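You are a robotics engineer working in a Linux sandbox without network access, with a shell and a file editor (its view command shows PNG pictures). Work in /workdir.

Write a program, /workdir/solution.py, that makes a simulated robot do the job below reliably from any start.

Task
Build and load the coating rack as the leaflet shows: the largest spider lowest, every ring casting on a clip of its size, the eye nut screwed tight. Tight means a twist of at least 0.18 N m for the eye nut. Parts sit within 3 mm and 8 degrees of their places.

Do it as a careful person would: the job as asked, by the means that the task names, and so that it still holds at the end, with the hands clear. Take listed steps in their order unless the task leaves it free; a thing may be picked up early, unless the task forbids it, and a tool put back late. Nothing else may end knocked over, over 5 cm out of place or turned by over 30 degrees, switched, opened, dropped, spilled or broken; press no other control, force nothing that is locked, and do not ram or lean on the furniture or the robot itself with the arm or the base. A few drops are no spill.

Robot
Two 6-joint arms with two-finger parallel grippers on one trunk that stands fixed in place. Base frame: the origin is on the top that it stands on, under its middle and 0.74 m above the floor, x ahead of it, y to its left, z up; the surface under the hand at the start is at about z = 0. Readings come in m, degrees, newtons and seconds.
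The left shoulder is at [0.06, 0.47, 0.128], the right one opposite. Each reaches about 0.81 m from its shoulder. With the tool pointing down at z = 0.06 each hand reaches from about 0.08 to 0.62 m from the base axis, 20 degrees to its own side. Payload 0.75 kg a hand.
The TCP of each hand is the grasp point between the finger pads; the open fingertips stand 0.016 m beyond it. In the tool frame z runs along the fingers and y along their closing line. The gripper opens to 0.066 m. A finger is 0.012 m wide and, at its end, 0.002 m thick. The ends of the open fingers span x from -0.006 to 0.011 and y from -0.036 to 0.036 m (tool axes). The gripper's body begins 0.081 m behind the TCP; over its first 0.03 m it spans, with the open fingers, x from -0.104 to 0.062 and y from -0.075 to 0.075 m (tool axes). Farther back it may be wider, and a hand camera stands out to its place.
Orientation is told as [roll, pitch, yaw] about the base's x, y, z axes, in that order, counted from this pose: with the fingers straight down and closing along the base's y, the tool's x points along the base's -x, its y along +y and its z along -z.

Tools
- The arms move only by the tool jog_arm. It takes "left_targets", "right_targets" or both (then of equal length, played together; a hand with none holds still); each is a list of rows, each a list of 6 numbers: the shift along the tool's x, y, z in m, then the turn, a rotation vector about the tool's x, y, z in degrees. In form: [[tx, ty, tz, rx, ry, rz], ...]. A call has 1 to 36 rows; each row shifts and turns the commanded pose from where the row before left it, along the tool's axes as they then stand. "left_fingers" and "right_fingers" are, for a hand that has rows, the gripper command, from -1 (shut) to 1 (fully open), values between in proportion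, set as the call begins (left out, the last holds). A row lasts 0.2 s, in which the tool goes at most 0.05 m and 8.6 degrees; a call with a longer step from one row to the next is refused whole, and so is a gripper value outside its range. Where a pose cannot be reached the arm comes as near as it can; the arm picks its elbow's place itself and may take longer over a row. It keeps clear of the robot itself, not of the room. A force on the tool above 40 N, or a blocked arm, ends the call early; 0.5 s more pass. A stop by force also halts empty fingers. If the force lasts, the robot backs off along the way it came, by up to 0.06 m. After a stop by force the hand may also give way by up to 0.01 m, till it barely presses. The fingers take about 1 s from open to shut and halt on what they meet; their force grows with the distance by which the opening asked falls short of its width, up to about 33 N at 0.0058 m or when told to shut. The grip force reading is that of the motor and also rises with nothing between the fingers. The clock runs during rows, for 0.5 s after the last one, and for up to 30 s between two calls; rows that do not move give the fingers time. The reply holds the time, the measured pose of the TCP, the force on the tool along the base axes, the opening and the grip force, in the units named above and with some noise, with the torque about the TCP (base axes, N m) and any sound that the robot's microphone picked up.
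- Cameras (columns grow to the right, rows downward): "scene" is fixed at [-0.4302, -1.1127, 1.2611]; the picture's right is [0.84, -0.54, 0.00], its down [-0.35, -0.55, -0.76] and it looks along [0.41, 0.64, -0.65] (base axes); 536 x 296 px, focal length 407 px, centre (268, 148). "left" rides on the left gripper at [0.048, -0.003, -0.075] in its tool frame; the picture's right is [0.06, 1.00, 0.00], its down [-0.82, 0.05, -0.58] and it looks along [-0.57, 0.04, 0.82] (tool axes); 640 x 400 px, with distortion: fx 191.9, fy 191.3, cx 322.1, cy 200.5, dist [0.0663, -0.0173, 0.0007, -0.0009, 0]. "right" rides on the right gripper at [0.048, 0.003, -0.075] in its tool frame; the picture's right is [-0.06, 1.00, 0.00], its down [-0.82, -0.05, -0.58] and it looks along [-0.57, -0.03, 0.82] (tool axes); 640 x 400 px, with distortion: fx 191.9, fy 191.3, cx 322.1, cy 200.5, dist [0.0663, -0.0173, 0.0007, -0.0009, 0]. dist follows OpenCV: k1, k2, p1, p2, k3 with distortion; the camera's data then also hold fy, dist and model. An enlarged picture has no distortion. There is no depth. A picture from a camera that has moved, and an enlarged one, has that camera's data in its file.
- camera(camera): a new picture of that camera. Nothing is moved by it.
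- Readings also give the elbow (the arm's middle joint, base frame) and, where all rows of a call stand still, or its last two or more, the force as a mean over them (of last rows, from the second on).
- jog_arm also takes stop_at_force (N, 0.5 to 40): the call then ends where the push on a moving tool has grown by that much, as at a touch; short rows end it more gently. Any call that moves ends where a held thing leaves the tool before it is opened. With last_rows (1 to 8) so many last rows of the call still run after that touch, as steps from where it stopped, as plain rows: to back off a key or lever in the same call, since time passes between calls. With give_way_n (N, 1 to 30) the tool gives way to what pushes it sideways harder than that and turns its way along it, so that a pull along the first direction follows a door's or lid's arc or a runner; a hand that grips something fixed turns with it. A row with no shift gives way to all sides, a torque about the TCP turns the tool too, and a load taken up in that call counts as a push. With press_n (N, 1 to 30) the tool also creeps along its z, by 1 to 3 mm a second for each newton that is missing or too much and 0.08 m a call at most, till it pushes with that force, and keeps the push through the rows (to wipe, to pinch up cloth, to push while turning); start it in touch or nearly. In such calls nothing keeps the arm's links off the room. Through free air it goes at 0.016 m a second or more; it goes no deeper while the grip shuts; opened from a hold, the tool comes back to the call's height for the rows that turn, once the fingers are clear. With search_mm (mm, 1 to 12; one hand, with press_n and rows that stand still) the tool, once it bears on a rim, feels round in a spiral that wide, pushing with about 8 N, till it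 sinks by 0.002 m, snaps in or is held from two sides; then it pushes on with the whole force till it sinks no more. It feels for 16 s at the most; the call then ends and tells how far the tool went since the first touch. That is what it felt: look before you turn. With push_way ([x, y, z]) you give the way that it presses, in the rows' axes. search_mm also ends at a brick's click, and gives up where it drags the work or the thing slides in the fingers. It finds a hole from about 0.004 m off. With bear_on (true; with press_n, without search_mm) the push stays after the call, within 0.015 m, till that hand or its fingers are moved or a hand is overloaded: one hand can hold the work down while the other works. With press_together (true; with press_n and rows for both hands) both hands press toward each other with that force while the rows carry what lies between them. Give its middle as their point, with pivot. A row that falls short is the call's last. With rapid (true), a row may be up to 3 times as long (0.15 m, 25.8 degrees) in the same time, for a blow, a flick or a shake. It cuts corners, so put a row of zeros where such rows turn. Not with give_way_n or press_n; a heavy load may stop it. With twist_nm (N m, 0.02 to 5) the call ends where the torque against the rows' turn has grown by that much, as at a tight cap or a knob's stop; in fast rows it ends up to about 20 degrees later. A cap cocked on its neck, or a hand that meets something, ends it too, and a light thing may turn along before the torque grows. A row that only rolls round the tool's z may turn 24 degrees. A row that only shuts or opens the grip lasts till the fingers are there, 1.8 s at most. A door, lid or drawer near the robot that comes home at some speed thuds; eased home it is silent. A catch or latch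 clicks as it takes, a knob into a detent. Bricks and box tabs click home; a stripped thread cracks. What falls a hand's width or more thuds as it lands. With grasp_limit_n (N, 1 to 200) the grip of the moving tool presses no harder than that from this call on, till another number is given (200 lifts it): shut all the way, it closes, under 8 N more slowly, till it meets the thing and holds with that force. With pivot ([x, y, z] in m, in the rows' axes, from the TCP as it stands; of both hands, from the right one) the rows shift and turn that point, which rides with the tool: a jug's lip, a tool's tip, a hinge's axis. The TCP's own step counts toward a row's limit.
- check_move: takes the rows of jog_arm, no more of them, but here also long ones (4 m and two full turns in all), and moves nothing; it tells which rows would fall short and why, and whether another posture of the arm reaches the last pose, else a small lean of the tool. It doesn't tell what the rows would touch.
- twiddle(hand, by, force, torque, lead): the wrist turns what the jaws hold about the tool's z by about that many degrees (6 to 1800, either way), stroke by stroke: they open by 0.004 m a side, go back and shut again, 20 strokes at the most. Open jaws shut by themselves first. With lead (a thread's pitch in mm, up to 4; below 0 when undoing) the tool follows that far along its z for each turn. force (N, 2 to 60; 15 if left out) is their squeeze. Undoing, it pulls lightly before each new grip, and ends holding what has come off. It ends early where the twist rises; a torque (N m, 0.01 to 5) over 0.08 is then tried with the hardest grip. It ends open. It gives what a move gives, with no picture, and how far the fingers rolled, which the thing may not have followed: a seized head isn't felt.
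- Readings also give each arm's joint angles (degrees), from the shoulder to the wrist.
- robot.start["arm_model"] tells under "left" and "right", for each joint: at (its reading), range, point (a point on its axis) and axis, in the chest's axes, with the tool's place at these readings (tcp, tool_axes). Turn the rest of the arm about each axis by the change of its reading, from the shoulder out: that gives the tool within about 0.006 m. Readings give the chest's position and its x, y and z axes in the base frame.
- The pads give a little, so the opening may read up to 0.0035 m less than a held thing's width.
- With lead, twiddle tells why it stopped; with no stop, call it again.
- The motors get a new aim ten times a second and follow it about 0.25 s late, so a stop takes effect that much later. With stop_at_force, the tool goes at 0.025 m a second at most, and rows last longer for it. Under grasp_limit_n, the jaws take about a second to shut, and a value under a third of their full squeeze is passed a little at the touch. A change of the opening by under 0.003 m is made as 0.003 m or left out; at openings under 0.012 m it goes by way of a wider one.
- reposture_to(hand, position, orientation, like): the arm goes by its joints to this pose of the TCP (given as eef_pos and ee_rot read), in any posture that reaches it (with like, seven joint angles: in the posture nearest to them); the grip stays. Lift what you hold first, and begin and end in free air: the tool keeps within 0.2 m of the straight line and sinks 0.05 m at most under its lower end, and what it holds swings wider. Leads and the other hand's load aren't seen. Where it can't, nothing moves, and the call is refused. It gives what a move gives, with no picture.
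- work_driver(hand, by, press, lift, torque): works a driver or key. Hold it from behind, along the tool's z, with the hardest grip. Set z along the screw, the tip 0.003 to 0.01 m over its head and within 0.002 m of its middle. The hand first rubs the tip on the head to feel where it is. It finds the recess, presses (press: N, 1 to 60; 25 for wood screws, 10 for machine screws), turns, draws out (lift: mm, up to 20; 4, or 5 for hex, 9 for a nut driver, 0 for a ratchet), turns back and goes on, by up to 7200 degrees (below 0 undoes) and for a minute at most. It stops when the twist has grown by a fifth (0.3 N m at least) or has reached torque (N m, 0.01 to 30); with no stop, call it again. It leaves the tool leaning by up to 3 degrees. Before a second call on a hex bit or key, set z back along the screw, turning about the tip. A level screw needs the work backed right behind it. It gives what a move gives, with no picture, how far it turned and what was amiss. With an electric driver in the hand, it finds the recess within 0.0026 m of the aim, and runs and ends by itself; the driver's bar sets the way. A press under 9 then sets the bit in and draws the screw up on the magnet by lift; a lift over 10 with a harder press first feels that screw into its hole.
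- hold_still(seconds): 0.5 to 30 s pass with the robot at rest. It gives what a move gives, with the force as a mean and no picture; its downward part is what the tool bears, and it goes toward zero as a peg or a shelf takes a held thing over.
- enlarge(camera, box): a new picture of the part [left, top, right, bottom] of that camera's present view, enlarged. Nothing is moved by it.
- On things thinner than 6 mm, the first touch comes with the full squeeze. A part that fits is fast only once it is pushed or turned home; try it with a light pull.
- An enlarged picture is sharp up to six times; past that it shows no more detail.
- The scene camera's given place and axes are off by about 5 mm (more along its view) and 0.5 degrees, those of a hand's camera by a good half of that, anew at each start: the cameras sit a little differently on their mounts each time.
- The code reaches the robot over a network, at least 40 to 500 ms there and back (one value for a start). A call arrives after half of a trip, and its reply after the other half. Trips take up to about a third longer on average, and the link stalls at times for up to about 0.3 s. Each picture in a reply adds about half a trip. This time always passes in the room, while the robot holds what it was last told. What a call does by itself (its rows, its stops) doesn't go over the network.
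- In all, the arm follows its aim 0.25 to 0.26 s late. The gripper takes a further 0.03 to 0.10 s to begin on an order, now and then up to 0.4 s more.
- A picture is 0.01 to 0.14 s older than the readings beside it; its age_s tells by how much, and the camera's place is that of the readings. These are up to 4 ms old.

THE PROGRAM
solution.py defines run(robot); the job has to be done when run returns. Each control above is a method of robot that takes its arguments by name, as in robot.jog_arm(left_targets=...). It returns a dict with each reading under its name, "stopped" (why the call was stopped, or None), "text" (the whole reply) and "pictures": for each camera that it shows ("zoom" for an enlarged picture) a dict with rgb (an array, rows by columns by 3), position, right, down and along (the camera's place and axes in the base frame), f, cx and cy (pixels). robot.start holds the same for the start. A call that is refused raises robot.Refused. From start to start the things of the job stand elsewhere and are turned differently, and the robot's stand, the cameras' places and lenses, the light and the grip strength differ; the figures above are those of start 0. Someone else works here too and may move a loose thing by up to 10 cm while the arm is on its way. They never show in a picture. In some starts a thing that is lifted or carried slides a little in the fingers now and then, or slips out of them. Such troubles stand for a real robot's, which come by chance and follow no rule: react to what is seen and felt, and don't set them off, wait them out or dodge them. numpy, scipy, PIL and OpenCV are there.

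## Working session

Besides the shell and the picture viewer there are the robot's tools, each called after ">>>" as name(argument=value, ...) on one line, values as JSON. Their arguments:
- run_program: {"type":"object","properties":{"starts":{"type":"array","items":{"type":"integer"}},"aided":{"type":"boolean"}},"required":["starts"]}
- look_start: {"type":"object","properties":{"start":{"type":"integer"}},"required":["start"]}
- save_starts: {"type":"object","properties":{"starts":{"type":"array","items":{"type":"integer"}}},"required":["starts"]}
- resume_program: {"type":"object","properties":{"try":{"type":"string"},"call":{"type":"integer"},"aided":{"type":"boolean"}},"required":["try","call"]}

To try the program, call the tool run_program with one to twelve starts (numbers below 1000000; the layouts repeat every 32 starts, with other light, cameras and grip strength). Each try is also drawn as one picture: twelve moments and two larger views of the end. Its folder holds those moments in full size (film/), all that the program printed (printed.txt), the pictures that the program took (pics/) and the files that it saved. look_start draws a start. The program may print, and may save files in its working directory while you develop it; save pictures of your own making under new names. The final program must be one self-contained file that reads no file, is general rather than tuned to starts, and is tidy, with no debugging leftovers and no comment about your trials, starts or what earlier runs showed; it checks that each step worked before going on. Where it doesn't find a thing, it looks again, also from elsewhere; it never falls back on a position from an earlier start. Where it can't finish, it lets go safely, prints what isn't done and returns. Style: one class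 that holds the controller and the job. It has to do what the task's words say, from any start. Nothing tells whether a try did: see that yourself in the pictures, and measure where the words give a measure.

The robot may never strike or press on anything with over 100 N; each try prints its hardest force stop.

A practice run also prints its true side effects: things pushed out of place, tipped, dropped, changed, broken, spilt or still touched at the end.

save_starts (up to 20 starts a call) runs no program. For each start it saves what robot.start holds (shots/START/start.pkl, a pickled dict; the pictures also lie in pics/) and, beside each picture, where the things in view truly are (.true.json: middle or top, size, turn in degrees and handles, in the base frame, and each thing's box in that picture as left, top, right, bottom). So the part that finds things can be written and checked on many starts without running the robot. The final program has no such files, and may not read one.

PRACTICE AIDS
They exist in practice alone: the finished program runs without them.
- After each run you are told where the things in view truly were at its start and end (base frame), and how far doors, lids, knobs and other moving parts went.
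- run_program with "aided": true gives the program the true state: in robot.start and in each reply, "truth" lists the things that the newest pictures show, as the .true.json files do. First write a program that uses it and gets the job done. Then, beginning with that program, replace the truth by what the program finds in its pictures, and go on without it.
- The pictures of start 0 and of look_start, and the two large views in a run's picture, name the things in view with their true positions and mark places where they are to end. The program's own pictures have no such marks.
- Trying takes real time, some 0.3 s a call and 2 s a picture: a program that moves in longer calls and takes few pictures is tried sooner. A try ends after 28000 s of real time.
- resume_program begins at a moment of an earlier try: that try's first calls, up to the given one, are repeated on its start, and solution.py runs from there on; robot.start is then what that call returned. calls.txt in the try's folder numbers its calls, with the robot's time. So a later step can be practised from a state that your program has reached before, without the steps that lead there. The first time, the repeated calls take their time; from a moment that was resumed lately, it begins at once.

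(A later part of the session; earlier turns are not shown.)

```bash
cd /workdir; cat src/e_seeing.py
```

```text
    # ------------------------------------------------------------ seeing

    def camera(self, picture):
        return self.tool(picture['hand'], picture['q']) @ self.mount(picture['hand'])

    def photograph(self, hand, points=None, margin=0.0):
        """A picture by the hand's camera, enlarged on these points if there are any."""
        if points is None:
            picture = self.robot.camera(camera=hand)['pictures'][hand]
        else:
            seen = carried(inv(self.tool(hand) @ self.mount(hand)), points)
            uv = np.clip(project(self.lens[hand], seen), 0, (640, 400))
            border = 3 + margin * self.lens[hand]['f'] / max(np.median(seen[:, 2]), .05)
            half = np.clip(np.max((np.ptp(uv, axis=0) / 2 + border) / (1.6, 1)), 34, 200) * np.array([1.6, 1])
            middle = np.clip((uv.min(0) + uv.max(0)) / 2, half, (640, 400) - half)
            box = np.r_[middle - half, middle + half].round().astype(int).tolist()
            picture = self.robot.enlarge(camera=hand, box=box)['pictures']['zoom']
        q = solve_joints(hand, self.told_camera(picture) @ inv(self.told_mount[hand]))
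        return dict(picture, hand=hand, q=q, image=channels(picture['rgb']),
                    opening=self.opening(hand))

    def close_up(self, hand, thing, margin):
        return self.photograph(hand, carried(self.pose_of(thing), thing.shape.edges[:, :3]), margin)

    def pose_of(self, thing):
        for hand in HANDS:
            if self.held[hand] is thing:
                return self.tool(hand) @ thing.grip
        return thing.pose

    def visible_edges(self, picture, thing, pose):
        hand, camera = picture['hand'], self.camera(picture)
        outline = edge_pixels(picture, inv(camera) @ pose, thing.shape.edges)
        points = carried(pose, outline.points)
        others = [moved_balls(other.shape.balls, self.pose_of(other)) for other in self.things
                  if other is not thing and other.kind not in ('tray', 'leaflet')
                  and not (thing.kind == 'post' and other.kind == 'stand')]
        own = moved_balls(thing.shape.balls, pose) * (1, 1, 1, .85)
        in_tool = carried(self.mount(hand) @ inv(camera), points)
        hidden = (behind_balls(points, camera[:3, 3], np.vstack([own] + others))
                  | behind_fingers(in_tool, self.mount(hand)[:3, 3], picture['opening']))
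        return thing.shape.edges[in_frame(picture, outline.uv) & ~hidden]

    def measure(self, picture, thing, spread, radius=0.0, yaws=(0.0,), pose=None):
        """Fits a thing's outline near its expected pose; the fit's share says how well it holds."""
        camera, shape = self.camera(picture), thing.shape
        pose = self.pose_of(thing) if pose is None else pose
        if thing.kind in NUTS:
            picture = shrunk(picture, min(1.0, norm(camera[:3, 3] - pose[:3, 3]) / picture['f'] / NUT_PIXEL))
        if thing.kind in RINGS + ('spacer',) and thing is self.held[picture['hand']]:
            picture = paled(picture)
        edges = self.visible_edges(picture, thing, pose)
        if len(edges) > 5 and (radius or len(yaws) > 1):
            centre = carried(pose, shape.height / 2 * Z)
            pose = best_on_grid(picture, camera, edges, pose, centre, radius, yaws, shape.step)
            edges = self.visible_edges(picture, thing, pose)
        if len(edges) < max(6, .2 * len(shape.edges)):
            return SimpleNamespace(pose=pose, share=0.0, count=0)
        to_room = np.kron(np.eye(2), pose[:3, :3]) / spread[:, None]
        fit = fit_outline(picture, inv(camera) @ pose, edges, to_room.T @ to_room,
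                          1.3 * shape.step, (1.1 if thing.kind in NUTS else .6) * MM)
        fit.pose = camera @ fit.seen
        return fit

    @staticmethod
    def yaws_for(shape, span=np.pi):
        if not shape.symmetry:
            return (0.0,)
        span = min(span, np.pi / shape.symmetry)
        return np.linspace(-span, span, 2 * int(span * shape.radius / shape.step / 1.6) + 3)

    def on_tray(self, points, margin=0.0):
        inside = np.zeros(points.shape[:-1], bool)
        for tray in self.all_of('tray'):
            inside |= np.all(np.abs(carried(inv(tray.pose), points)[..., :2]) < TRAY_HALF + margin, axis=-1)
        return inside

    def blobs(self, picture, shape, floor):
        """Places at the floor's height where a patch of the shape's colour and size stands out."""
        radius, height = shape.blob
        cell, hand, camera = max(2 * MM, radius / 8), picture['hand'], self.camera(picture)
        middle = self.stand.pose[1, 3] if self.stand else 0
        x, y = np.meshgrid(np.arange(.0, .73, cell), np.arange(-.7, .7, cell) + middle)
        grid = np.dstack([x, y, np.full_like(x, floor + height)])
        seen = carried(inv(camera), grid)
        uv = project(picture, seen)
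        clear = in_frame(picture, uv) & ~behind_fingers(
            carried(self.mount(hand), seen), self.mount(hand)[:3, 3], picture['opening'])
        clear &= self.on_tray(grid) == (floor > 0)
        colour = grey_closing(pixels_at(picture['image'], uv) @ shape.colour, int(1.3 * radius / cell))
        means = []
        for sigma in np.array([.6, 1.3]) * radius / cell:
            weight = cv2.GaussianBlur(clear * 1.0, (0, 0), sigma)
            means.append(cv2.GaussianBlur(colour * clear, (0, 0), sigma) / (weight + 1e-6))
        contrast = (means[0] - means[1]) * clear
        peaks = (contrast == maximum_filter(contrast, int(2.5 * radius / cell))) & (contrast > 2.5)
        return grid[peaks][np.argsort(-contrast[peaks])]

    def explained(self, picture, place, kinds):
        """Whether a known thing lies at this place or hides it. A ring that is looked for by its
        size may lie on a loose ring of another size."""
        skipped = self.loose(set(RINGS) - set(kinds) if kinds[0] in RINGS else ()) + self.all_of('tray')
        balls = self.obstacles(*skipped)
        middles = [self.middle(thing) for thing in self.all_but(*skipped) if thing.shape.grasps]
        return (behind_balls(place[None], self.camera(picture)[:3, 3], balls * (1, 1, 1, 1.3))[0]
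                or np.min(norm(balls[:, :3] - place, axis=1) - balls[:, 3]) < 4 * MM
                or any(norm(middle - place) < .015 for middle in middles))

    @staticmethod
    def new_thing(kind, pose):
        return SimpleNamespace(kind=kind, shape=SHAPES[kind], pose=pose, grip=None, fitted=False)

    def middle(self, thing):
        return carried(self.pose_of(thing), thing.shape.height / 2 * Z)

    def placed(self, picture, kind, place, height, pose):
        """A thing, turned like this pose, whose middle is at this height on the sight line to a place."""
        sight, shape = place - self.camera(picture)[:3, 3], SHAPES[kind]
        middle = place + sight * (height - place[2]) / sight[2]
        return self.new_thing(kind, shift(*middle - carried(pose, shape.height / 2 * Z)) @ pose)

    def likeness(self, picture, thing, *search):
        """Fits a supposed thing to the picture, and tells how well that went."""
        fit = self.measure(picture, thing, *search)
        thing.pose = fit.pose
        return fit.share * min(1, fit.count / len(thing.shape.edges) / .55)

    def identify(self, picture, kinds, place, floor, spread):
        """Which of these kinds best explains what the picture shows at a place."""
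        candidates = []
        for kind in kinds:
            shape = SHAPES[kind]
            thing = self.placed(picture, kind, place, floor + carried(shape.rest, shape.height / 2 * Z)[2], shape.rest)
            candidates.append((self.likeness(picture, thing, spread, 5.5 * shape.step, self.yaws_for(shape)), thing))
        return max(candidates, key=lambda candidate: candidate[0])

    def identify_fallen(self, picture, kinds, ring):
        """The same for a ring that may lie between the tray's ribs, on another ring, or leaning."""
        place, candidates = self.middle(ring), []
        floor = TRAY_FLOOR * self.on_tray(place, 2 * MM)
        for kind, way_round, (height, axis, lean) in itertools.product(kinds, (0, np.pi), FALLEN):
            pose = turn(Z, yaw_of(ring.pose) + way_round) @ turn(axis, lean)
            thing = self.placed(picture, kind, place, floor + height, pose)
            share = self.likeness(picture, thing, LEANING if lean else LOOSELY, .008, self.yaws_for(thing.shape, .2))
            candidates.append((share - .07 * bool(lean), thing))
        return max(candidates, key=lambda candidate: candidate[0])

    def all_of(self, *kinds):
        return [thing for thing in self.things if thing.kind in kinds]

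    def all_but(self, *things):
        return [thing for thing in self.things if not any(thing is other for other in things)]

    def overlook(self, hand, place):
        """Goes to where the camera sees this part of the table from high above."""
        self.park(OTHER[hand])
        out = np.array([np.clip(place[0] - .05, .2, .34), min(place[1], .45)]) - SHOULDER[hand][:2]
        eye = SHOULDER[hand][:2] + unit(out) * np.clip(norm(out), .22, .38)
        self.travel(hand, facing(np.r_[eye, .40], np.r_[place, 0], 0))
        if not self.held[hand] and self.opening(hand) < FULL_OPENING - 2 * MM:
            self.set_fingers(hand, FULL_OPENING)

    def scan(self, hand, wanted, spread):
        """Adds what the camera now shows of the wanted things: {kinds that look alike: number}.
        Rings wait for the tray, which tells how high they lie; fallen ones are tried last."""
        picture, doubtful = self.photograph(hand), []

        def accept(kinds, share, thing):
            if share > .74 and not self.explained(picture, self.middle(thing), kinds):
                self.things.append(thing)
                return True
            return False

        for kinds, number in wanted.items():
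            for floor in (RING_ON_TRAY, 0) * len(self.all_of('tray')) if kinds[0] in RINGS else (0,):
                places, misses = self.blobs(picture, SHAPES[kinds[len(kinds) // 2]], floor), 0
                for place in places:
                    if len(self.all_of(*kinds)) >= number or misses > 5:
                        break
                    if self.explained(picture, place, kinds):
                        continue
                    share, thing = self.identify(picture, kinds, place, floor, spread)
                    if share > .55:
                        close = self.close_up(hand, thing, .015)
                        share, thing = self.identify(close, kinds, self.middle(thing), floor, spread)
                        if kinds[0] in RINGS and .4 < share <= .74:
                            doubtful.append((kinds, close, thing))
                    misses += not accept(kinds, share, thing)
        for kinds, close, ring in doubtful:
            missing = [kind for kind in kinds if len(self.all_of(kind)) < 4]
            if missing:
                accept(kinds, *self.identify_fallen(close, missing, ring))

    def search(self, hands, wanted, first=(), spread=LOOSELY):
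        """Looks over the table, from more and more places, until all wanted things are known."""
        views = [(self.nearer_hand(place), place) for place in first]
        for hand, place in views + [(hand, place) for hand in hands for place in SEARCH_PLACES[hand]]:
            wanted = {kinds: n for kinds, n in wanted.items() if len(self.all_of(*kinds)) < n}
            if not wanted:
                return
            self.overlook(hand, place + self.random.normal(0, .015, 2))
            self.scan(hand, wanted, spread)
        for kinds, number in wanted.items():
            if len(self.all_of(*kinds)) < number:
                raise RuntimeError(f'could not find every {" or ".join(kinds)}')

    def find_leaflet(self, hand):
        """The leaflet's board stands behind the work, where the gripper's body could meet it."""
        behind = self.stand.pose[:2, 3] + (.2, 0)
        for side in (0, .12, -.12):
            self.overlook(hand, behind + (0, side))
            leaflet = self.new_thing('leaflet', flat(*behind))
            fit = self.measure(self.photograph(hand), leaflet, LOOSELY, .3, np.linspace(-.4, .4, 17))
            if fit.share > .7 and fit.count > .55 * len(leaflet.shape.edges):
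                leaflet.pose = fit.pose
                self.things.append(leaflet)
                return
        raise RuntimeError('could not find the leaflet')

    def find_post_turn(self, hand):
        """Turns the stand's frame to the flats of its square post, as several close looks show them."""
        flange, turns = carried(self.stand.pose, FLANGE_TOP * Z), []

        def awkwardness(pose):
            sight = carried(pose, MOUNT[hand][:3, 3]) - flange
            return norm(sight) + .4 * abs(np.arcsin(unit(sight)[2]) - 58 * DEG)

        for pose in sorted(self.viewpoints(hand, self.stand, 80), key=awkwardness)[:10]:
            self.travel(hand, pose)
            post = self.new_thing('post', self.stand.pose)
            fit = self.measure(self.close_up(hand, post, .006), post, ON_POST, .004, self.yaws_for(post.shape))
            if fit.share > .7 and fit.count > .5 * len(post.shape.edges):
                turns.append(np.exp(4j * yaw_of(fit.pose)))
                agreeing = [other for other in turns if abs(other - turns[-1]) < 4 * 3 * DEG]
                if len(agreeing) == 3:
                    self.stand.pose = flat(*flange[:2], np.angle(sum(agreeing)) / 4)
                    return
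        raise RuntimeError('could not see how the post is turned')

    # ------------------------------------------------------------ calibration

    def sighting_model(self, hand, q, pose):
        """How the errors (18), the thing's place (3) and a look's noise show in its seen pose."""
        tool = np.eye(4) if q is None else self.tool(hand, q)
        camera, back = tool @ self.mount(hand), np.kron(np.eye(2), pose[:3, :3].T)
        axes, lever = camera[:3, :3].T, pose[:3, 3] - camera[:3, 3]
        seat = -back @ np.vstack([np.hstack([axes, 0 * axes]), np.hstack([np.cross(axes, lever), axes])]).T
        joints, sag, noise = np.zeros((6, 6)), np.zeros((6, 6)), np.diag(FINGER_NOISE)
        if q is not None:
            joints = -back @ jacobian(hand, q + self.joint_errors(hand, q), pose[:3, 3])
            sag, noise = joints * gravity_levers(hand, q), seat * LOOK_NOISE
        return inv(camera) @ pose, np.hstack([joints, sag, seat]), back[:, (0, 1, 5)], noise @ noise.T

    def solve_errors(self):
        """Least squares over all sightings, for both arms' errors and the fixtures' places.
        Returns the information matrix."""
        fixtures = [thing for thing in self.things if thing.kind in ('stand', 'tray')]
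        for thing in fixtures:
            thing.pose = flat(*thing.pose[:2, 3], yaw_of(thing.pose))
        spread = np.r_[ERROR_SPREAD, ERROR_SPREAD, np.ones(3 * len(fixtures))]
        for softness in (1e4, 1e3, 100, 30):
            information = np.diag(spread ** -2)
            pull = -information[:, :36] @ np.concatenate([self.errors[hand] for hand in HANDS])
            for hand, q, thing, fit in self.sightings:
                seen, errors, place, noise = self.sighting_model(hand, q, thing.pose if thing else np.eye(4))
                rows = np.zeros((6, len(spread)))
                rows[:, 18 * HANDS.index(hand):][:, :18] = errors
                if thing:
                    rows[:, 36 + 3 * [t is thing for t in fixtures].index(True):][:, :3] = place
                blur = inv(np.eye(6) + fit.information @ noise)
                miss = to_twist(inv(fit.seen) @ seen)
                weight = 1 / (1 + miss @ blur @ fit.information @ miss / softness)
                information += weight * rows.T @ blur @ fit.information @ rows
                pull += weight * rows.T @ blur @ (fit.pull - fit.information @ miss)
            step = np.linalg.solve(information, pull)
            for k, hand in enumerate(HANDS):
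                self.errors[hand] += step[18 * k:18 * k + 18]
            for thing, (x, y, yaw) in zip(fixtures, step[36:].reshape(-1, 3)):
                thing.pose = shift(x, y) @ thing.pose @ turn(Z, yaw)
        return information

    def sight_fingers(self, hand):
        """The fingers' edges against the far wall show how the camera sits on the gripper."""
        self.travel(hand, flat(.45, .94 * SHOULDER[hand][1], z=.37) @ turn(Y, -55 * DEG) @ DOWN)
        for opening in (.025, FULL_OPENING):
            self.set_fingers(hand, opening)
            edges = finger_edges(self.opening(hand))
            picture = self.photograph(hand, carried(self.tool(hand), edges[:, :3]), .008)
            seen = inv(self.mount(hand))
            edges = edges[in_frame(picture, edge_pixels(picture, seen, edges).uv)]
            fit = fit_outline(picture, seen, edges, np.diag(np.repeat([.006, .02], 3) ** -2), .007)
            if fit.share > .75:
                self.sightings.append((hand, None, None, fit))
                self.solve_errors()

    def sight_fixture(self, hand, thing, rough=False):
        picture = self.close_up(hand, thing, .06 if rough else .02)
        fit = self.measure(picture, thing, ROUGHLY, .06 if rough else .018, self.yaws_for(thing.shape, .1))
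        if fit.share > .65 and fit.count > .35 * len(thing.shape.edges):
            self.sightings.append((hand, picture['q'], thing, fit))
            return True
        return False

    def viewpoints(self, hand, thing, number):
        """Random safe poses from which the hand's camera sees a fixture."""
        balls, poses = self.obstacles(), []
        for _ in range(40 * number):
            eye = self.random.uniform((.1, -.3, .2), (.4, .3, .42)) + thing.pose[1, 3] * Y
            target = thing.pose[:3, 3] + self.random.normal(0, .025, 3) + .03 * Z
            pose = facing(eye, target, self.random.uniform(-np.pi, np.pi))
            if (reach_left(hand, pose) > .015 and pose[2, 2] < -.7 and .1 < pose[0, 3] < .4
                    and pose[1, 3] * SENSE[hand] < .1 and abs(pose[1, 3]) < .55
                    and room_around(hand, pose, FULL_OPENING, balls) > .04):
                poses.append(pose)
            if len(poses) == number:
                break
        return poses

    def calibrate(self, hand, fixtures, looks):
        """Looks at the fixtures from the poses that tell most about the arm's errors."""
        self.park(OTHER[hand])
        views = [(thing, pose) for thing in fixtures for pose in self.viewpoints(hand, thing, 60)]
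        own, done = slice(18 * HANDS.index(hand), 18 * HANDS.index(hand) + 18), 0
        for _ in range(2 * looks):
            unsure = inv(self.solve_errors())[own, own]
            if done == looks:
                return

            def gain(view):
                q = solve_joints(hand, view[1])
                _, errors, _, noise = self.sighting_model(hand, q, view[0].pose)
                noise = noise + np.diag(np.array([.0002, .0002, .0005, .002, .002, 1]) ** 2)
                told = np.linalg.slogdet(np.eye(6) + inv(noise) @ errors @ unsure @ errors.T)[1]
                way = np.abs(q - self.joints(hand)).max()
                return told - way * (6 if done < 2 else .3)

            thing, pose = views.pop(int(np.argmax([gain(view) for view in views])))
            self.travel(hand, pose)
            done += self.sight_fixture(hand, thing, rough=done < 3)
        raise RuntimeError(f'could not calibrate the {hand} arm')

    def nearer_hand(self, place=None):
        """The hand on the side of this place, or of the rack."""
        return 'left' if (self.stand.pose[:2, 3] if place is None else place)[1] > 0 else 'right'

    @staticmethod
    def persist(step, *arguments, **options):
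        """Does a step, up to three times if it fails."""
        for _ in range(2):
            try:
                return step(*arguments, **options)
            except RuntimeError as trouble:
                print(f'Trying again: {trouble}.')
        return step(*arguments, **options)

    def survey(self):
        """Calibrates both arms and finds everything that the job needs."""
        for hand in HANDS:
            self.persist(self.travel, hand, shift(z=max(0, .26 - self.tool(hand)[2, 3])) @ self.tool(hand))
            self.persist(self.park, hand)
        for hand, kind in (('right', 'stand'), ('left', 'tray')):
            self.persist(self.sight_fingers, hand)
            self.persist(self.search, [hand], {(kind,): 1}, spread=ROUGHLY)
            self.stand = self.things[0]
            self.sight_fixture(hand, self.things[-1], rough=True)
            self.persist(self.calibrate, hand, self.all_of('stand', 'tray'), 9)
        self.persist(self.search, HANDS, {RINGS: 12}, [self.things[-1].pose[:2, 3]])
        self.persist(self.find_leaflet, self.nearer_hand())
        self.persist(self.find_post_turn, self.nearer_hand())
        self.persist(self.search, HANDS[::-1], STOCK)
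```

```bash
cd /workdir; cat src/f_plan.py src/g_hands.py
```

```text
    # ------------------------------------------------------------ planning

    @staticmethod
    def tool_on(pose, grasp):
        """The tool's pose for a grasp; on a floor it is raised as far as the fingertips need."""
        tool = pose @ grasp.pose
        if pose[2, 3] > TRAY_FLOOR + 4 * MM:
            return tool
        return shift(z=max(0, pose[2, 3] + .7 * MM - carried(tool, FINGERTIP_CORNERS)[:, 2].min())) @ tool

    def strain(self, hand, pose, height, opening, balls):
        """How awkward it is to come down on this pose from a height above it; inf if it can't be done.
        A tilt that brings the camera low counts too, for it spoils the view."""
        poses = (pose, shift(z=height) @ pose)
        reach = min(reach_left(hand, pose) for pose in poses)
        if reach < 4 * MM:
            return np.inf
        room = min(room_around(hand, pose, opening, balls) for pose in poses)
        if room < 3 * MM:
            return np.inf
        camera_low = max(0, -np.arcsin(pose[2, 0]) - 5 * DEG)
        return 2 * np.exp(-reach / .025) + 6 * np.exp(-room / .007) + (camera_low / (19 * DEG)) ** 2

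    def ways_to(self, thing, goals, grasps, balls):
        """The ways in which a hand can have the thing at one of the goals, the easiest first.
        grasps: {(hand, index): cost so far}."""
        ways = []
        for (hand, index), cost in grasps.items():
            grasp = thing.shape.grasps[index]
            for goal in goals:
                pose = self.tool_on(goal.pose, grasp)
                strain = self.strain(hand, pose, goal.height, grasp.opening, balls)
                if strain < np.inf:
                    ways.append(SimpleNamespace(cost=cost + goal.cost + strain, thing=thing, hand=hand,
                                                index=index, grasp=grasp, goal=goal))
        return sorted(ways, key=lambda way: way.cost)

    @staticmethod
    def goal(pose, height=HOVER, cost=0.0, seat=None):
        """Where a thing is let go, from how high it comes down, and its seat in the rack, if any."""
        return SimpleNamespace(pose=pose, height=height, cost=cost, seat=seat)

    def all_grasps(self, thing):
        """Each hand's grasps with their costs; one is dearer if a grasp like it has just failed."""
        def dislike(hand, grasp):
            return sum(1.5 * np.exp(-norm(way.grasp.pose - grasp.pose) ** 2 / .3) for way in self.failed_ways
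                       if way.hand == hand and way.thing.kind == thing.kind)

        return {(hand, k): grasp.cost + dislike(hand, grasp)
                for hand in HANDS for k, grasp in enumerate(thing.shape.grasps)}

    @staticmethod
    def cheapest(ways, number):
        grasps = {}
        for way in ways:
            if sum(hand == way.hand for hand, _ in grasps) < number:
                grasps.setdefault((way.hand, way.index), way.cost)
        return grasps

    def free_spots(self, shape, balls, number):
        """Random places on the bare table, away from the rack, where such a thing could be set down."""
        spots = []
        for _ in range(30 * number):
            pose = flat(*self.random.uniform((.16, -.5, -np.pi), (.41, .5, np.pi))) @ shape.rest
            load = moved_balls(shape.balls, pose)
            if (apart(pose, self.stand.pose) > .14 + shape.radius / 2
                    and all(apart(pose, shift(*base)) > .12 + shape.radius for base in SHOULDER.values())
                    and np.min(cdist(load[:, :3], balls[:, :3]) - balls[:, 3] - load[:, 3:]) > .025):
                spots.append(self.goal(pose))
            if len(spots) == number:
                break
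        return spots

    def on_the_way(self, thing, seats, balls, number):
        """Free spots as goals, each with the cost of going on from there to one of the seats."""
        puts = self.cheapest(self.ways_to(thing, seats, self.all_grasps(thing), balls), 10)
        spots = self.free_spots(thing.shape, balls, number)
        for spot in spots:
            onward = self.ways_to(thing, [spot], puts, balls)
            spot.cost = RELAY_COST + (onward[0].cost if onward else 30 + 10 * abs(spot.pose[1, 3]))
        return spots

    def covered(self, ring):
        """Whether another loose ring lies over this one."""
        own = moved_balls(ring.shape.balls, ring.pose)
        for other in self.loose(RINGS):
            balls = moved_balls(other.shape.balls, other.pose)
            under, over = np.nonzero(cdist(own[:, :2], balls[:, :2]) < own[0, 3] + balls[0, 3] - 2 * MM)
            if other is not ring and np.sum(balls[over, 2] - own[under, 2]) > 0:
                return True
        return False

    def ways_to_pick(self, thing, balls):
        if thing.kind in RINGS and self.covered(thing):
            return []
        return self.ways_to(thing, [self.goal(thing.pose)], self.all_grasps(thing), balls)

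    def plan(self, things, seats):
        """The easiest move of one of these things to a seat, or else to a spot on the way there, if any."""
        if things[0].kind == 'lying nut':
            balls = self.obstacles(things[0])
            seats = [self.goal(spot.pose @ NEARLY_UPRIGHT, cost=spot.cost)
                     for spot in self.on_the_way(self.new_thing('nut', None), seats, balls, 150)]
        direct, picks = [], []
        for thing in things:
            balls = self.obstacles(thing)
            own = self.ways_to_pick(thing, balls)
            picks, direct = picks + own, direct + self.ways_to(thing, seats, self.cheapest(own, 100), balls)
        best = min(direct, key=lambda way: way.cost, default=None)
        if picks and (best is None or best.cost > RELAY_COST + min(seat.cost for seat in seats) + 1):
            thing = min(picks, key=lambda way: way.cost).thing
            balls, own = self.obstacles(thing), [way for way in picks if way.thing is thing]
            spots = self.on_the_way(thing, seats, balls, 150)
            best = min(direct + self.ways_to(thing, spots, self.cheapest(own, 10), balls),
                       key=lambda way: way.cost, default=None)
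        return best

    def obstacles_later(self, thing):
        return np.vstack([self.obstacles(thing), moved_balls(RACK_ROOM, self.stand.pose)])

    def way_aside(self, things):
        """A move of the first of these things that a hand can take to a free spot, if any."""
        for thing in things:
            picks, later = self.ways_to_pick(thing, self.obstacles(thing)), self.obstacles_later(thing)
            spots = self.on_the_way(thing, self.post_seats(thing.kind, POST_TOP), later, 150) if picks else []
            for way in self.ways_to(thing, spots, self.cheapest(picks, 10), later):
                return way
        return None

    def next_move(self, kinds, seats):
        """First out of the way goes what the growing rack would hem in, then comes a thing of these
        kinds (one that is perched high before the others), and failing that a neighbour that blocks it."""
        def gap(other):
            return min(apart(other.pose, thing.pose) for thing in things) - other.shape.radius

        things, others = self.loose(kinds), self.loose(set(PARTS) - set(kinds))
        perched = [thing for thing in things if thing.pose[2, 3] > RING_ON_TRAY + 3 * MM]
        hemmed_in = [other for other in others if apart(other.pose, self.stand.pose) < .22 and not self.ways_to(
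            other, [self.goal(other.pose)], self.all_grasps(other), self.obstacles_later(other))]
        return (self.way_aside(hemmed_in) or perched and self.plan(perched, seats) or self.plan(things, seats)
                or self.way_aside(sorted((other for other in others if gap(other) < .05), key=gap)))

    def post_seats(self, kind, height):
        """Where a part may be let go on the post: at its seat, or a short slide above it."""
        turns = np.arange(12) * 30 * DEG
        if kind in SPIDERS:
            turns = (np.arange(4) * 90 + SIZES[kind.split()[0]][2]) * DEG
        slides = [slide for slide in (.001, .012, .025, .04) if height + slide < POST_TOP - .005] or [.001]
        seats = [self.stand.pose @ flat(0, 0, yaw, height) for yaw in turns]
        return [self.goal(shift(z=slide) @ seat, ENTRY - height - slide, 20 * slide, seat)
                for seat in seats for slide in slides]

    @staticmethod
    def clip_seat(spider, arm, pose=None):
        """The place of the ring on this arm, with the spider at its own or at the given pose."""
        reach = SIZES[spider.kind.split()[0]][1] * MM
        return (spider.pose if pose is None else pose) @ turn(Z, arm * np.pi / 2) @ shift(reach, 0, RING_ON_ARM)

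    # ------------------------------------------------------------ keeping track of things

    def sight(self, hand, thing, spread, radius=.006, span=.12, picture=None, share=.62):
        """The thing's pose, measured anew near the expected one; None if it isn't there."""
        picture = picture or self.close_up(hand, thing, radius + 3 * MM)
        fit = self.measure(picture, thing, spread, radius, self.yaws_for(thing.shape, span))
        return fit.pose if fit.share > share and fit.count >= 12 else None

    def sight_among(self, hand, thing, poses, otherwise=None):
        """The thing's pose, near whichever of these poses the picture bears out best, if any."""
        picture = self.photograph(hand, np.vstack([carried(pose, thing.shape.edges[:, :3]) for pose in poses]), .005)
        fits = [self.measure(picture, thing, 2 * IN_FINGERS, .003, pose=pose) for pose in poses]
        best = max(fits, key=lambda fit: fit.share * min(1, fit.count / len(thing.shape.edges) / .4))
        return best.pose if best.share > .72 and best.count >= 12 else otherwise

    def best_views(self, hand, thing):
        """Poses from which the hand's camera sees much of a thing on the rack from nearby."""
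        def worth(pose):
            view = dict(self.lens[hand], hand=hand, q=self.joints_for(hand, pose), opening=self.opening(hand))
            share = len(self.visible_edges(view, thing, thing.pose)) / len(thing.shape.edges)
            return share - 2 * norm(self.camera(view)[:3, 3] - thing.pose[:3, 3])

        return sorted(self.viewpoints(hand, thing, 60), key=worth, reverse=True)[:3]

    def forget(self, thing):
        """Has the thing looked for anew; with a ring, also the tray and the other loose rings."""
        trays, rings = (self.all_of('tray'), self.loose(RINGS)) if thing.kind in RINGS else ([], [])
        self.things = self.all_but(thing, *trays, *rings)
        self.last_seen = [lost.pose[:2, 3] for lost in trays + [thing]]

    def take_stock(self, kinds):
        """Looks for what has been lost from sight. As one part may hide another, only the lack of a
        thing of these kinds holds up the work."""
        if not self.last_seen and self.loose(kinds):
            return
        first, self.last_seen = self.last_seen, []
        hand = self.nearer_hand(*first[-1:])
        for wanted in (STOCK, STOCK | RINGS_BY_SIZE, STOCK | RINGS_BY_SIZE):
            try:
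                self.search((hand, OTHER[hand]), wanted, first)
            except RuntimeError as trouble:
                print(f'While looking: {trouble}.')
            if self.loose(kinds):
                return
        raise RuntimeError(f'no further {kinds[0]} is to be found')

    def locate(self, hand, thing):
        """Measures a loose thing from close by."""
        picture = self.close_up(hand, thing, .009)
        pose = self.sight(hand, thing, ON_TABLE if thing.kind in NUTS else RESTING, picture=picture,
                          share=.85 if thing.kind in RINGS else .62)
        if pose is None and thing.kind in RINGS:
            share, ring = self.identify_fallen(picture, (thing.kind,), thing)
            pose = ring.pose if share > .66 else None
        if pose is None:
            self.forget(thing)
            raise RuntimeError(f'the {thing.kind} is not where it was')
        thing.pose = pose

    def rack_mark(self):
        """What shows the rack's place best from above: its top spider, or else its stand."""
        spiders = [thing for thing in self.all_of(*SPIDERS) if thing.fitted]
        return max(spiders, key=lambda spider: spider.pose[2, 3], default=self.stand)

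    def move_rack(self, mark, seen):
        """Shifts the whole rack to where its mark is seen."""
        place = carried(seen, (STUD_TOP if mark is self.stand else .01) * Z)
        yaw = yaw_of(seen @ inv(mark.pose)) * (mark is not self.stand)
        yaw -= np.clip(yaw, -SPIDER_PLAY, SPIDER_PLAY)
        move = flat(*place[:2], yaw) @ shift(*-self.stand.pose[:2, 3])
        for thing in self.things:
            if thing.fitted or thing is self.stand:
                thing.pose = move @ thing.pose

    def find_rack(self, hand):
        """Looks for the rack from high above, and brings the hand back to its place over it."""
        mark, over = self.rack_mark(), inv(self.stand.pose) @ self.tool(hand)
        for side in (0, .1, -.1):
            self.overlook(hand, self.stand.pose[:2, 3] + (0, side))
            seen = self.sight(hand, mark, LOOSELY, .12, np.pi, share=.52)
            if seen is not None:
                self.move_rack(mark, self.sight_among(hand, mark, [seen], seen))
                self.travel(hand, self.stand.pose @ over)
                return
        raise RuntimeError('could not find the rack')

    def track_rack(self, hand, points=None):
        """Measures the rack's mark, or its part round these points, as this hand sees it now."""
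        mark = self.rack_mark()
        for last in (False, True):
            view = mark.shape.edges[:, :3] if points is None else points
            picture = self.photograph(hand, carried(mark.pose, view), .008 if points is None else .02)
            seen = self.sight(hand, mark, ON_POST, .003, .06, picture)
            if seen is not None:
                self.move_rack(mark, seen)
                return seen
            if not last:
                self.find_rack(hand)
        return mark.pose

    def confirm(self, hand, thing, seen, others):
        """Makes sure that a thing which was let go sits on its seat, if need be from better places.
        If not, it counts as loose again, at whichever of the other poses it is seen."""
        if self.sits_at(seen, thing.pose):
            return
        astray = None
        for pose in self.best_views(hand, thing):
            self.travel(hand, pose)
            seen = self.sight_among(hand, thing, others)
            if self.sits_at(seen, thing.pose):
                return
            astray = seen if astray is None else astray
        if astray is None:
            self.forget(thing)
            raise RuntimeError(f'the {thing.kind} is not in its place')
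        thing.pose = astray
        raise RuntimeError(f'the {thing.kind} does not sit right')

    @staticmethod
    def sits_at(seen, seat):
        """Whether a measured pose is the seat's, as far as the camera can tell."""
        if seen is None:
            return False
        off = inv(seat) @ seen
        return norm(off[:2, 3]) < 4 * MM and abs(off[2, 3]) < 5 * MM and off[2, 2] > np.cos(10 * DEG)

    # ------------------------------------------------------------ picking and placing

    def pick(self, hand, thing, grasp):
        self.park(OTHER[hand])
        self.set_fingers(hand, grasp.opening)
        self.travel(hand, shift(z=HOVER) @ self.tool_on(thing.pose, grasp))
        for height in (.012, 0):
            self.locate(hand, thing)
            goal = shift(z=height) @ self.tool_on(thing.pose, grasp)
            if room_around(hand, shift(z=-height) @ goal, self.opening(hand), self.obstacles(thing)) < -2 * MM:
                raise RuntimeError(f'the {thing.kind} needs another grasp')
            self.glide(hand, goal)
            self.settle(hand, goal, 1.5 * MM if height else .6 * MM)
            if self.bearing(hand) and self.tool(hand)[2, 3] > goal[2, 3] + 3 * MM:
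                raise RuntimeError(f'the fingers do not get down round the {thing.kind}')
        if thing.kind == 'lying nut':
            # Its eye is safe in the pads only if the fingertips touch the table.
            self.glide(hand, shift(z=-2.5 * MM) @ goal)
        self.set_fingers(hand, 0)
        centred = shift(y=(inv(goal) @ self.tool(hand))[1, 3]) @ inv(self.tool(hand)) @ thing.pose
        self.held[hand], thing.grip, thing.grasp = thing, centred, grasp
        self.rise(hand, HOVER)
        self.check_grip(hand)

    def check_held(self, hand):
        if self.opening(hand) < self.held[hand].grasp.width / 2:
            raise RuntimeError(f'the {self.held[hand].kind} is not in the fingers')

    def check_grip(self, hand):
        """Measures how the held thing lies in the fingers now; the nut mirrors them too much for that."""
        self.check_held(hand)
        thing = self.held[hand]
        if thing.kind in NUTS:
            return
        pose = self.sight(hand, thing, IN_FINGERS, .004)
        if pose is None:
            slips = [shift(*PAD + slide * Z) @ turn(Y, swing * DEG) @ shift(*-PAD)
                     for slide in (-.003, 0, .003, .006) for swing in range(-30, 31, 10)]
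            pose = self.sight_among(hand, thing, [self.tool(hand) @ slip @ thing.grip for slip in slips])
        if pose is None:
            raise RuntimeError(f'the {thing.kind} has shifted in the fingers')
        thing.grip = inv(self.tool(hand)) @ pose

    def carry(self, hand, pose):
        self.travel(hand, pose @ inv(self.held[hand].grip))
        self.check_grip(hand)

    def bring(self, hand, pose, within=None):
        """Takes the held thing straight to this pose; False if something holds it up."""
        thing = self.held[hand]
        goal = pose @ inv(thing.grip)
        if self.glide(hand, goal) and within:
            self.settle(hand, goal, within)
        self.check_held(hand)
        short = self.pose_of(thing)[2, 3] - pose[2, 3]
        return short + self.reply[hand + '_wrist_force'][2] * .25 * MM < 5 * MM

    def release(self, hand, pose, height):
        """Lets go of the thing, which comes to rest at this pose, and lifts the hand off it."""
        thing = self.held[hand]
        thing.pose, self.held[hand] = pose, None
        self.set_fingers(hand, thing.grasp.opening)
        self.rise(hand, height)

    def set_down(self, hand, spot):
        thing = self.held[hand]
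        self.carry(hand, shift(z=HOVER) @ spot)
        tips = carried(spot @ inv(thing.grip), FINGERTIP_CORNERS)[:, 2].min()
        low = shift(z=max(.5 * MM, MM - tips)) @ spot
        self.bring(hand, shift(z=7 * MM) @ low, 1.5 * MM)
        self.bring(hand, low)
        if thing.kind == 'lying nut' and spot[2, 2] > .5:
            thing.kind, thing.shape, spot = 'nut', SHAPES['nut'], spot @ inv(NEARLY_UPRIGHT)
        self.release(hand, spot, HOVER)

    def lower_on_post(self, hand, goal):
        """Takes the held thing over the stud and down to the goal. Returns its seat."""
        thing, height = self.held[hand], goal.pose[2, 3]
        self.carry(hand, shift(z=goal.height) @ goal.pose)
        before = self.stand.pose
        self.track_rack(hand)
        move = self.stand.pose @ inv(before)
        self.bring(hand, shift(z=STUD_TOP + .004 - height) @ move @ goal.pose, .5 * MM)
        levels = np.r_[STUD_TOP - .006, STUD_TOP - .016, np.arange(POST_TOP - .005, 0, -.018)]
        for level in np.r_[levels[levels > height + .004], height]:
            pose = shift(z=level - height) @ move @ goal.pose
            if not any(self.bring(hand, pose @ wiggle) for wiggle in WIGGLES):
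                raise RuntimeError(f'the {thing.kind} does not go down the post')
        return move @ goal.seat

    def put_on_post(self, hand, goal):
        thing = self.held[hand]
        self.release(hand, self.lower_on_post(hand, goal), goal.height)
        stuck = [shift(z=height) @ thing.pose for height in np.arange(0, POST_TOP + .005 - thing.pose[2, 3], .004)]
        self.confirm(hand, thing, self.sight(hand, thing, ON_POST, 0), stuck)

    def put_on_stud(self, hand, goal):
        """Lets the nut sink onto the start of its thread; screwing shows whether it did."""
        self.release(hand, self.lower_on_post(hand, goal), SHAPES['nut'].height)

    def put_on_clip(self, hand, spider, arm):
        ring = self.held[hand]
        self.carry(hand, shift(z=OVER_CLIP) @ self.clip_seat(spider, arm))
        ends = carried(turn(Z, arm * np.pi / 2), np.outer((0, spider.shape.radius), X))
        seat = self.clip_seat(spider, arm, self.track_rack(hand, ends))
        self.bring(hand, shift(z=.016) @ seat, .8 * MM)
        if not self.bring(hand, shift(z=1.5 * MM) @ seat, .8 * MM):
            raise RuntimeError(f'the {ring.kind} does not go over its clip')
        self.release(hand, seat, OVER_CLIP)
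        perched = [seat @ shift(z=height) @ turn(axis, tilt * DEG) for height in (0, .005, .01, .014)
                   for axis in (X, Y) for tilt in (-30, -15, 0, 15, 30)]
        self.confirm(hand, ring, self.sight(hand, ring, ON_POST), perched)

    def put_away(self, hand):
        """Frees the hand: lifts it off the rack and sets what it still holds on a bare spot."""
        tool = self.tool(hand)
        self.rise(hand, max(.02, ENTRY + .03 - tool[2, 3]) if apart(tool, self.stand.pose) < .05 else .03)
        thing = self.held[hand]
        if thing is None:
            return
        if self.opening(hand) > 2 * MM:
            balls = self.obstacles()
            spot = min((spot.pose for spot in self.free_spots(thing.shape, balls, 150)), key=lambda spot:
                       self.strain(hand, spot @ inv(thing.grip), HOVER, thing.grasp.opening, balls))
            self.travel(hand, shift(z=1.5 * HOVER) @ spot @ inv(thing.grip))
            self.glide(hand, shift(z=3 * MM) @ spot @ inv(thing.grip), stop_at_force=10)
        self.release(hand, self.pose_of(thing), HOVER)
        self.forget(thing)
```

```bash
cd /workdir; cat src/h_nut.py src/i_job.py src/z_end.py; cat dev/wrap.py dev/full.py
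```

```text
    # ------------------------------------------------------------ screwing

    @staticmethod
    def wrist_angle(hand, pose):
        """The last joint's angle, counted clockwise as seen from above."""
        return SENSE[hand] * solve_joints(hand, pose)[5]

    def over_eye(self, hand, nut, angle):
        """The tool's pose on the nut's axis, with the wrist at this angle."""
        pose = shift(*nut.pose[:3, 3]) @ ON_EYE
        return pose @ turn(Z, angle - self.wrist_angle(hand, pose))

    def roll(self, hand, angle):
        """Turns the wrist alone, and follows the thread. Returns the twist that is then felt."""
        angles = np.linspace(0, angle, int(angle / (7 * DEG)) + 2)[1:]
        poses = [self.aim[hand] @ flat(0, 0, part, PITCH * part / (2 * np.pi)) for part in angles]
        self.drive(hand, [solve_joints(hand, pose) for pose in poses], rest=2)
        return self.reply[hand + '_torque'][2]

    def stroke(self, hand, running, step):
        """One clockwise stroke, in small steps once the nut resists; True if it is tight then.
        running: the twists felt so far while it ran freely."""
        felt = [0.0, 0.0]
        while np.mean(felt[-2:]) < TIGHT:
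            left = WRIST_RANGE - self.wrist_angle(hand, self.reading(hand))
            if left < 3 * DEG or len(felt) > 60:
                return False
            twist = self.roll(hand, min(left, 2 * DEG if max(felt[-2:]) > .35 * TIGHT else step))
            felt.append(twist - np.median(running or [twist]))
            if felt[-1] < .35 * TIGHT:
                running.append(twist)
        return True

    def grip_eye(self, hand, nut, angle):
        """Rolls the open hand back to this wrist angle, grips the eye by its flats and bears down on it.
        The rack is measured before and after that half turn, so that the camera's errors cancel."""
        before = self.track_rack(hand)
        for part in np.linspace(self.wrist_angle(hand, self.tool(hand)), angle, 3):
            self.glide(hand, self.over_eye(hand, nut, part), pace=1)
        after = self.track_rack(hand)
        if apart(before, after) < .008:
            self.move_rack(self.rack_mark(), shift(*(before - after)[:3, 3] / 2) @ after)
        goal = self.over_eye(hand, nut, angle)
        self.settle(hand, goal, .7 * MM, 5)
        self.set_fingers(hand, 0)
        if self.opening(hand) < 2.5 * MM:
            self.forget(nut)
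            raise RuntimeError('the eye nut is not on its stud')
        self.glide(hand, shift(z=-5 * MM) @ goal)

    def grip_angle(self, hand, nut):
        """The wrist's angle at which the fingers meet the eye's flats with the longest way to turn."""
        return (self.wrist_angle(hand, nut.pose @ ON_EYE) + WRIST_RANGE) % np.pi - WRIST_RANGE

    def screw_down(self, hand, nut):
        """Runs the nut down in half turns until it is tight."""
        self.park(OTHER[hand])
        self.set_fingers(hand, FULL_OPENING)
        self.travel(hand, self.over_eye(hand, nut, min(self.grip_angle(hand, nut) + np.pi, WRIST_RANGE)))
        running = []
        for _ in range(16):
            angle, way_left = self.grip_angle(hand, nut), nut.pose[2, 3] - self.stack_height()
            try:
                self.grip_eye(hand, nut, angle)
                tight = self.stroke(hand, running, (20 if way_left > 1.6 * PITCH else 8) * DEG)
                turned = self.wrist_angle(hand, self.tool(hand)) - angle
            finally:
                self.set_fingers(hand, FULL_OPENING)
            nut.pose = nut.pose @ flat(0, 0, -turned, -min(way_left, PITCH * turned / (2 * np.pi)))
            if tight and nut.pose[2, 3] > (THREAD_START + self.stack_height()) / 2:
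                raise RuntimeError('the eye nut jams before it is down')
            if tight:
                return
        raise RuntimeError('the eye nut does not get tight')

    # ------------------------------------------------------------ the job

    def loose(self, kinds):
        return [thing for thing in self.all_of(*kinds) if not thing.fitted]

    def install(self, kinds, seats, fit_in):
        """Brings one loose thing of these kinds to one of the seats(), and returns it."""
        self.failed_ways = []
        for _ in range(14):
            self.take_stock(kinds)
            way = self.next_move(kinds, seats())
            if way is None:
                print(f'Looking again: no hand can bring the {kinds[0]} from where it was seen.')
                self.forget(self.loose(kinds)[0])
                continue
            try:
                self.pick(way.hand, way.thing, way.grasp)
                if way.goal.seat is None:
                    self.set_down(way.hand, way.goal.pose)
                    continue
                fit_in(way.hand, way.goal)
                way.thing.fitted = True
                return way.thing
            except RuntimeError as trouble:
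                print(f'Trying again: {trouble}.')
                self.failed_ways.append(way)
                self.persist(self.put_away, way.hand)
        raise RuntimeError(f'the {kinds[0]} would not go to its place')

    def stack_height(self):
        return FLANGE_TOP + sum(thing.shape.height for thing in self.things
                                if thing.fitted and thing.kind not in RINGS + NUTS)

    def stack(self, kind):
        return self.install((kind,), lambda: self.post_seats(kind, self.stack_height()), self.put_on_post)

    def load(self, spider, arm):
        def seats():
            seat = self.clip_seat(spider, arm)
            return [self.goal(seat, OVER_CLIP, seat=seat)]

        self.install((spider.kind.replace('spider', 'ring'),), seats,
                     lambda hand, _: self.put_on_clip(hand, spider, arm))

    def fasten(self):
        if not any(nut.fitted for nut in self.all_of('nut')):
            self.install(NUTS, lambda: self.post_seats('nut', THREAD_START), self.put_on_stud)
        self.screw_down(self.nearer_hand(), self.all_of('nut')[0])
        self.nut_tight = True

    def build(self):
        self.survey()
        for size in SIZES:
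            self.stack('spacer')
            spider = self.stack(size + ' spider')
            for arm in range(4):
                self.load(spider, arm)
        self.stack('collar')
        self.persist(self.fasten)

    def not_done(self):
        parts = {'spacer': 3, 'collar': 1, **dict.fromkeys(SPIDERS, 1), **dict.fromkeys(RINGS, 4)}
        missing = {kind: number - sum(thing.fitted for thing in self.all_of(kind)) for kind, number in parts.items()}
        return ([f'{number} x {kind} not fitted' for kind, number in missing.items() if number]
                + ['eye nut not tight'] * (not self.nut_tight))

    def run(self):
        try:
            self.build()
        except (RuntimeError, self.robot.Refused) as trouble:
            print(f'Stopping: {trouble}.')
        for hand in HANDS:
            try:
                if self.held[hand]:
                    self.put_away(hand)
                self.set_fingers(hand, FULL_OPENING)
                self.park(hand)
            except (RuntimeError, self.robot.Refused) as trouble:
                print(f'Could not clear the {hand} hand: {trouble}.')
        left = self.not_done()
        print('Not done: ' + ', '.join(left) + '.' if left else 'The rack is built and loaded, its eye nut tight.')

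def run(robot):
    RackBuilder(robot).run()


# ---- development wrapper
import pickle, time, traceback, base64, zlib
np.set_printoptions(precision=1,suppress=True,linewidth=170)
class Spy:
    def __init__(s,robot): s.r=robot; s.log=[]; s.n=0; s.start=robot.start; s.Refused=robot.Refused; s.truth=robot.start.get('truth')
    def __getattr__(s,name):
        f=getattr(s.r,name)
        def g(**kw):
            s.n+=1; r=f(**kw); s.truth=r.get('truth') or s.truth
            if name not in ('camera','enlarge'):
                s.log.append(dict(kind='call',n=s.n,name=name,kw=kw,r={k:v for k,v in r.items() if k not in('pictures','truth')}))
                if 'out of reach' in r['text']: print('  #',s.n,[l[50:160] for l in r['text'].split('\n') if 'out of reach' in l])
                if r.get('stopped') or 'icrophone' in r['text'] or 'sound' in r['text']: print('  #',s.n,name,'STOPPED' if r.get('stopped') else '',r.get('stopped'),[l for l in r['text'].split('\n') if 'sound' in l or 'icrophone' in l])
            return r
        return g
def tw(T): return to_twist(T)*[1e3,1e3,1e3,57.3,57.3,57.3]
class Dev(RackBuilder):
    def photograph(s,hand,*a,**k):
        p=super().photograph(hand,*a,**k); p['n']=s.robot.n
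        s.robot.log.append(dict(kind='pic',n=p['n'],pic={k:v for k,v in p.items() if k not in('image','rgb')},jpg=cv2.imencode('.jpg',p['rgb'],[1,97,cv2.IMWRITE_JPEG_SAMPLING_FACTOR,cv2.IMWRITE_JPEG_SAMPLING_FACTOR_444])[1],cam=s.camera(p),truth=s.robot.truth)); return p
    def measure(s,picture,thing,*a,**k):
        before=s.pose_of(thing); f=super().measure(picture,thing,*a,**k)
        s.robot.log.append(dict(kind='fit',n=picture['n'],what=thing.kind,before=before,pose=f.pose,share=f.share,count=f.count,uv=(f.outline.uv*(max(1,picture["f"]*NUT_PIXEL/norm(s.camera(picture)[:3,3]-f.pose[:3,3])) if thing.kind in NUTS else 1)).astype("f2") if f.count else None,good=f.good if f.count else None))
        return f
    def settle(s,hand,goal,*a,**k):
        n=s.robot.n; ok=super().settle(hand,goal,*a,**k)
        s.robot.log.append(dict(kind='settle',n=s.robot.n,calls=s.robot.n-n,ok=ok,err=tw(inv(goal)@s.tool(hand)))); return ok
    def plan(s,*a,**k):
        w=super().plan(*a,**k)
        if w is None: return w
        P=w.goal.pose@w.grasp.pose
        s.note('plan',thing=w.thing.kind,hand=w.hand,cost=w.cost,tilt=np.arccos(min(1,-P[2,2]))/DEG,at=w.thing.pose,goal=w.goal)
        print('%s%s '%(''.join(x[0] for x in w.thing.kind.split()).upper(),('' if w.goal.seat is not None else '>')+('e' if 'ring' in w.thing.kind and 42<=w.index<60 else 'w' if 'ring' in w.thing.kind and w.index>=60 else '')),end='')
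        return w
    def way_aside(s,things):
        w=super().way_aside(things)
        if w: s.note('plan',thing=w.thing.kind,hand=w.hand,cost=w.cost,tilt=0,at=w.thing.pose,goal=w.goal); print('%d aside:%s '%(s.robot.n,w.thing.kind),end='')
        return w
    def note(s,what,**k): s.robot.log.append(dict(kind='note',n=s.robot.n,what=what,**k))
    def confirm(s,hand,thing,seen,others):
        s.note('confirm',thing=thing.kind,off=None if seen is None else tw(inv(thing.pose)@seen))
        if seen is None: print(' [%d unseen %s]'%(s.robot.n,thing.kind))
        super().confirm(hand,thing,seen,others)
    def check_grip(s,hand):
        t=s.held[hand]; g=t.grip; super().check_grip(hand); d=tw(t.grip@inv(g)); s.note('grip',thing=t.kind,off=d)
        if norm(d[:3])>5 or norm(d[3:])>9: print(' [%d grip %s]'%(s.robot.n,d))
    def move_rack(s,mark,seen):
        a=s.stand.pose; super().move_rack(mark,seen); d=tw(inv(a)@s.stand.pose); s.note('rack',off=d)
        if norm(d[:3])>5 or abs(d[5])>3: print(' [%d rack %s]'%(s.robot.n,d))
    def identify_fallen(s,p,*a):
        r=super().identify_fallen(p,*a); t=r[1]
        s.note('fallen',thing=t.kind,share=r[0],pose=t.pose)
        return r
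    def find_rack(s,hand): print(' [%d find rack]'%s.robot.n); super().find_rack(hand)
    def put_away(s,hand): print(' [%d put away]'%s.robot.n); super().put_away(hand)
    tq=[]
    def stroke(s,hand,running,step):
        s.tq=[]; r=super().stroke(hand,running,step); s.note('stroke',tq=s.tq)
        print('|',end='')
        if r or max(s.tq,default=0)>.15: print(' '.join('%.0f'%(x*100) for x in s.tq[-8:]),'base %.2f'%np.median(running))
        return r
    def roll(s,*a): r=super().roll(*a); s.tq.append(r); return r
    def survey(s): super().survey(); s.snap('found')
    def install(s,kinds,*a):
        s.snap('%d'%sum(t.fitted for t in s.things)); return super().install(kinds,*a)
    def snap(s,name):
        d={k:v for k,v in s.__dict__.items() if k not in('robot','reply','lens')}
        d['reply']={k:v for k,v in s.reply.items() if k not in('pictures','truth')}
        d['lens']={h:dict(p,rgb=None) for h,p in s.lens.items()}
        for _,_,_,f in s.sightings: f.outline=f.good=None
        sh=[t.shape for t in s.things]
        for t in s.things: t.shape=None
        s.robot.log.append(dict(kind='snap',n=s.robot.n,name=name,data=zlib.compress(pickle.dumps(d))))
        for t,x in zip(s.things,sh): t.shape=x
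    def restore(s,data):
        s.__dict__.update(pickle.loads(zlib.decompress(base64.b64decode(data))))
        for t in s.things: t.shape=SHAPES[t.kind]
        for p in s.lens.values(): p['rgb']=np.zeros((400,640,3),'u1')
        s.__dict__.setdefault('nut_tight',False); s.__dict__.setdefault('failed_ways',[]); s.last_seen=list(np.reshape(s.last_seen,(-1,2)))
        if not hasattr(s,'reply'): s.reply=s.robot.r.start if 'left_eef_pos' in s.robot.r.start else s.robot.hold_still(seconds=.5)
    def show(s):
        for h in HANDS: e=s.errors[h]; print(h,'off',e[:6]/DEG,'sag',e[6:12],'mount',e[12:]*[1e3,1e3,1e3,57,57,57])
        print('; '.join('%s %s %.0f'%(t.kind,(s.middle(t)*1e3).round().astype(int),yaw_of(t.pose)/DEG) for t in s.things if 'ring' not in t.kind), ''.join(t.kind[0] for t in s.things if 'ring' in t.kind))
def run(robot):
    t=time.process_time()
    if 'STATE' in globals():
        b=Dev.__new__(Dev); b.robot=Spy(robot); b.robot.n=STATE_N; b.restore(STATE)
    else: b=Dev(Spy(robot))
    try: experiment(b)
    except Exception: traceback.print_exc(file=__import__('sys').stdout)
    print('cpu',round(time.process_time()-t),'calls',b.robot.n)
    pickle.dump(b.robot.log,open('log.pkl','wb'))
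def experiment(b): b.run()
```

```bash
cd /workdir; ls runs/040_start11 runs/040_start11/film; cat runs/040_start11/printed.txt | tail -30
```

```text
runs/040_start11:
calls.txt
film
film.png
log.pkl
pics
printed.txt
solution.py

runs/040_start11/film:
00_0s.png
01_43s.png
02_94s.png
03_151s.png
04_234s.png
05_327s.png
06_513s.png
07_706s.png
08_929s.png
09_1087s.png
10_1277s.png
11_1484s.png
S LS LR LR LR LR> LR S MS   # 306 jog_arm STOPPED stopped in row 12 (right hand): the held thing left the tool; the commanded pose is now the measured one []
Trying again: the right arm was stopped on its way.
 [306 put away]
MS MR MR MR MR S SS SR SR SR SR C LN> N  [636 find rack]
|||||||20 18 22 22 25 24 31 29 base 0.03
The rack is built and loaded, its eye nut tight.
cpu 76 calls 811
```

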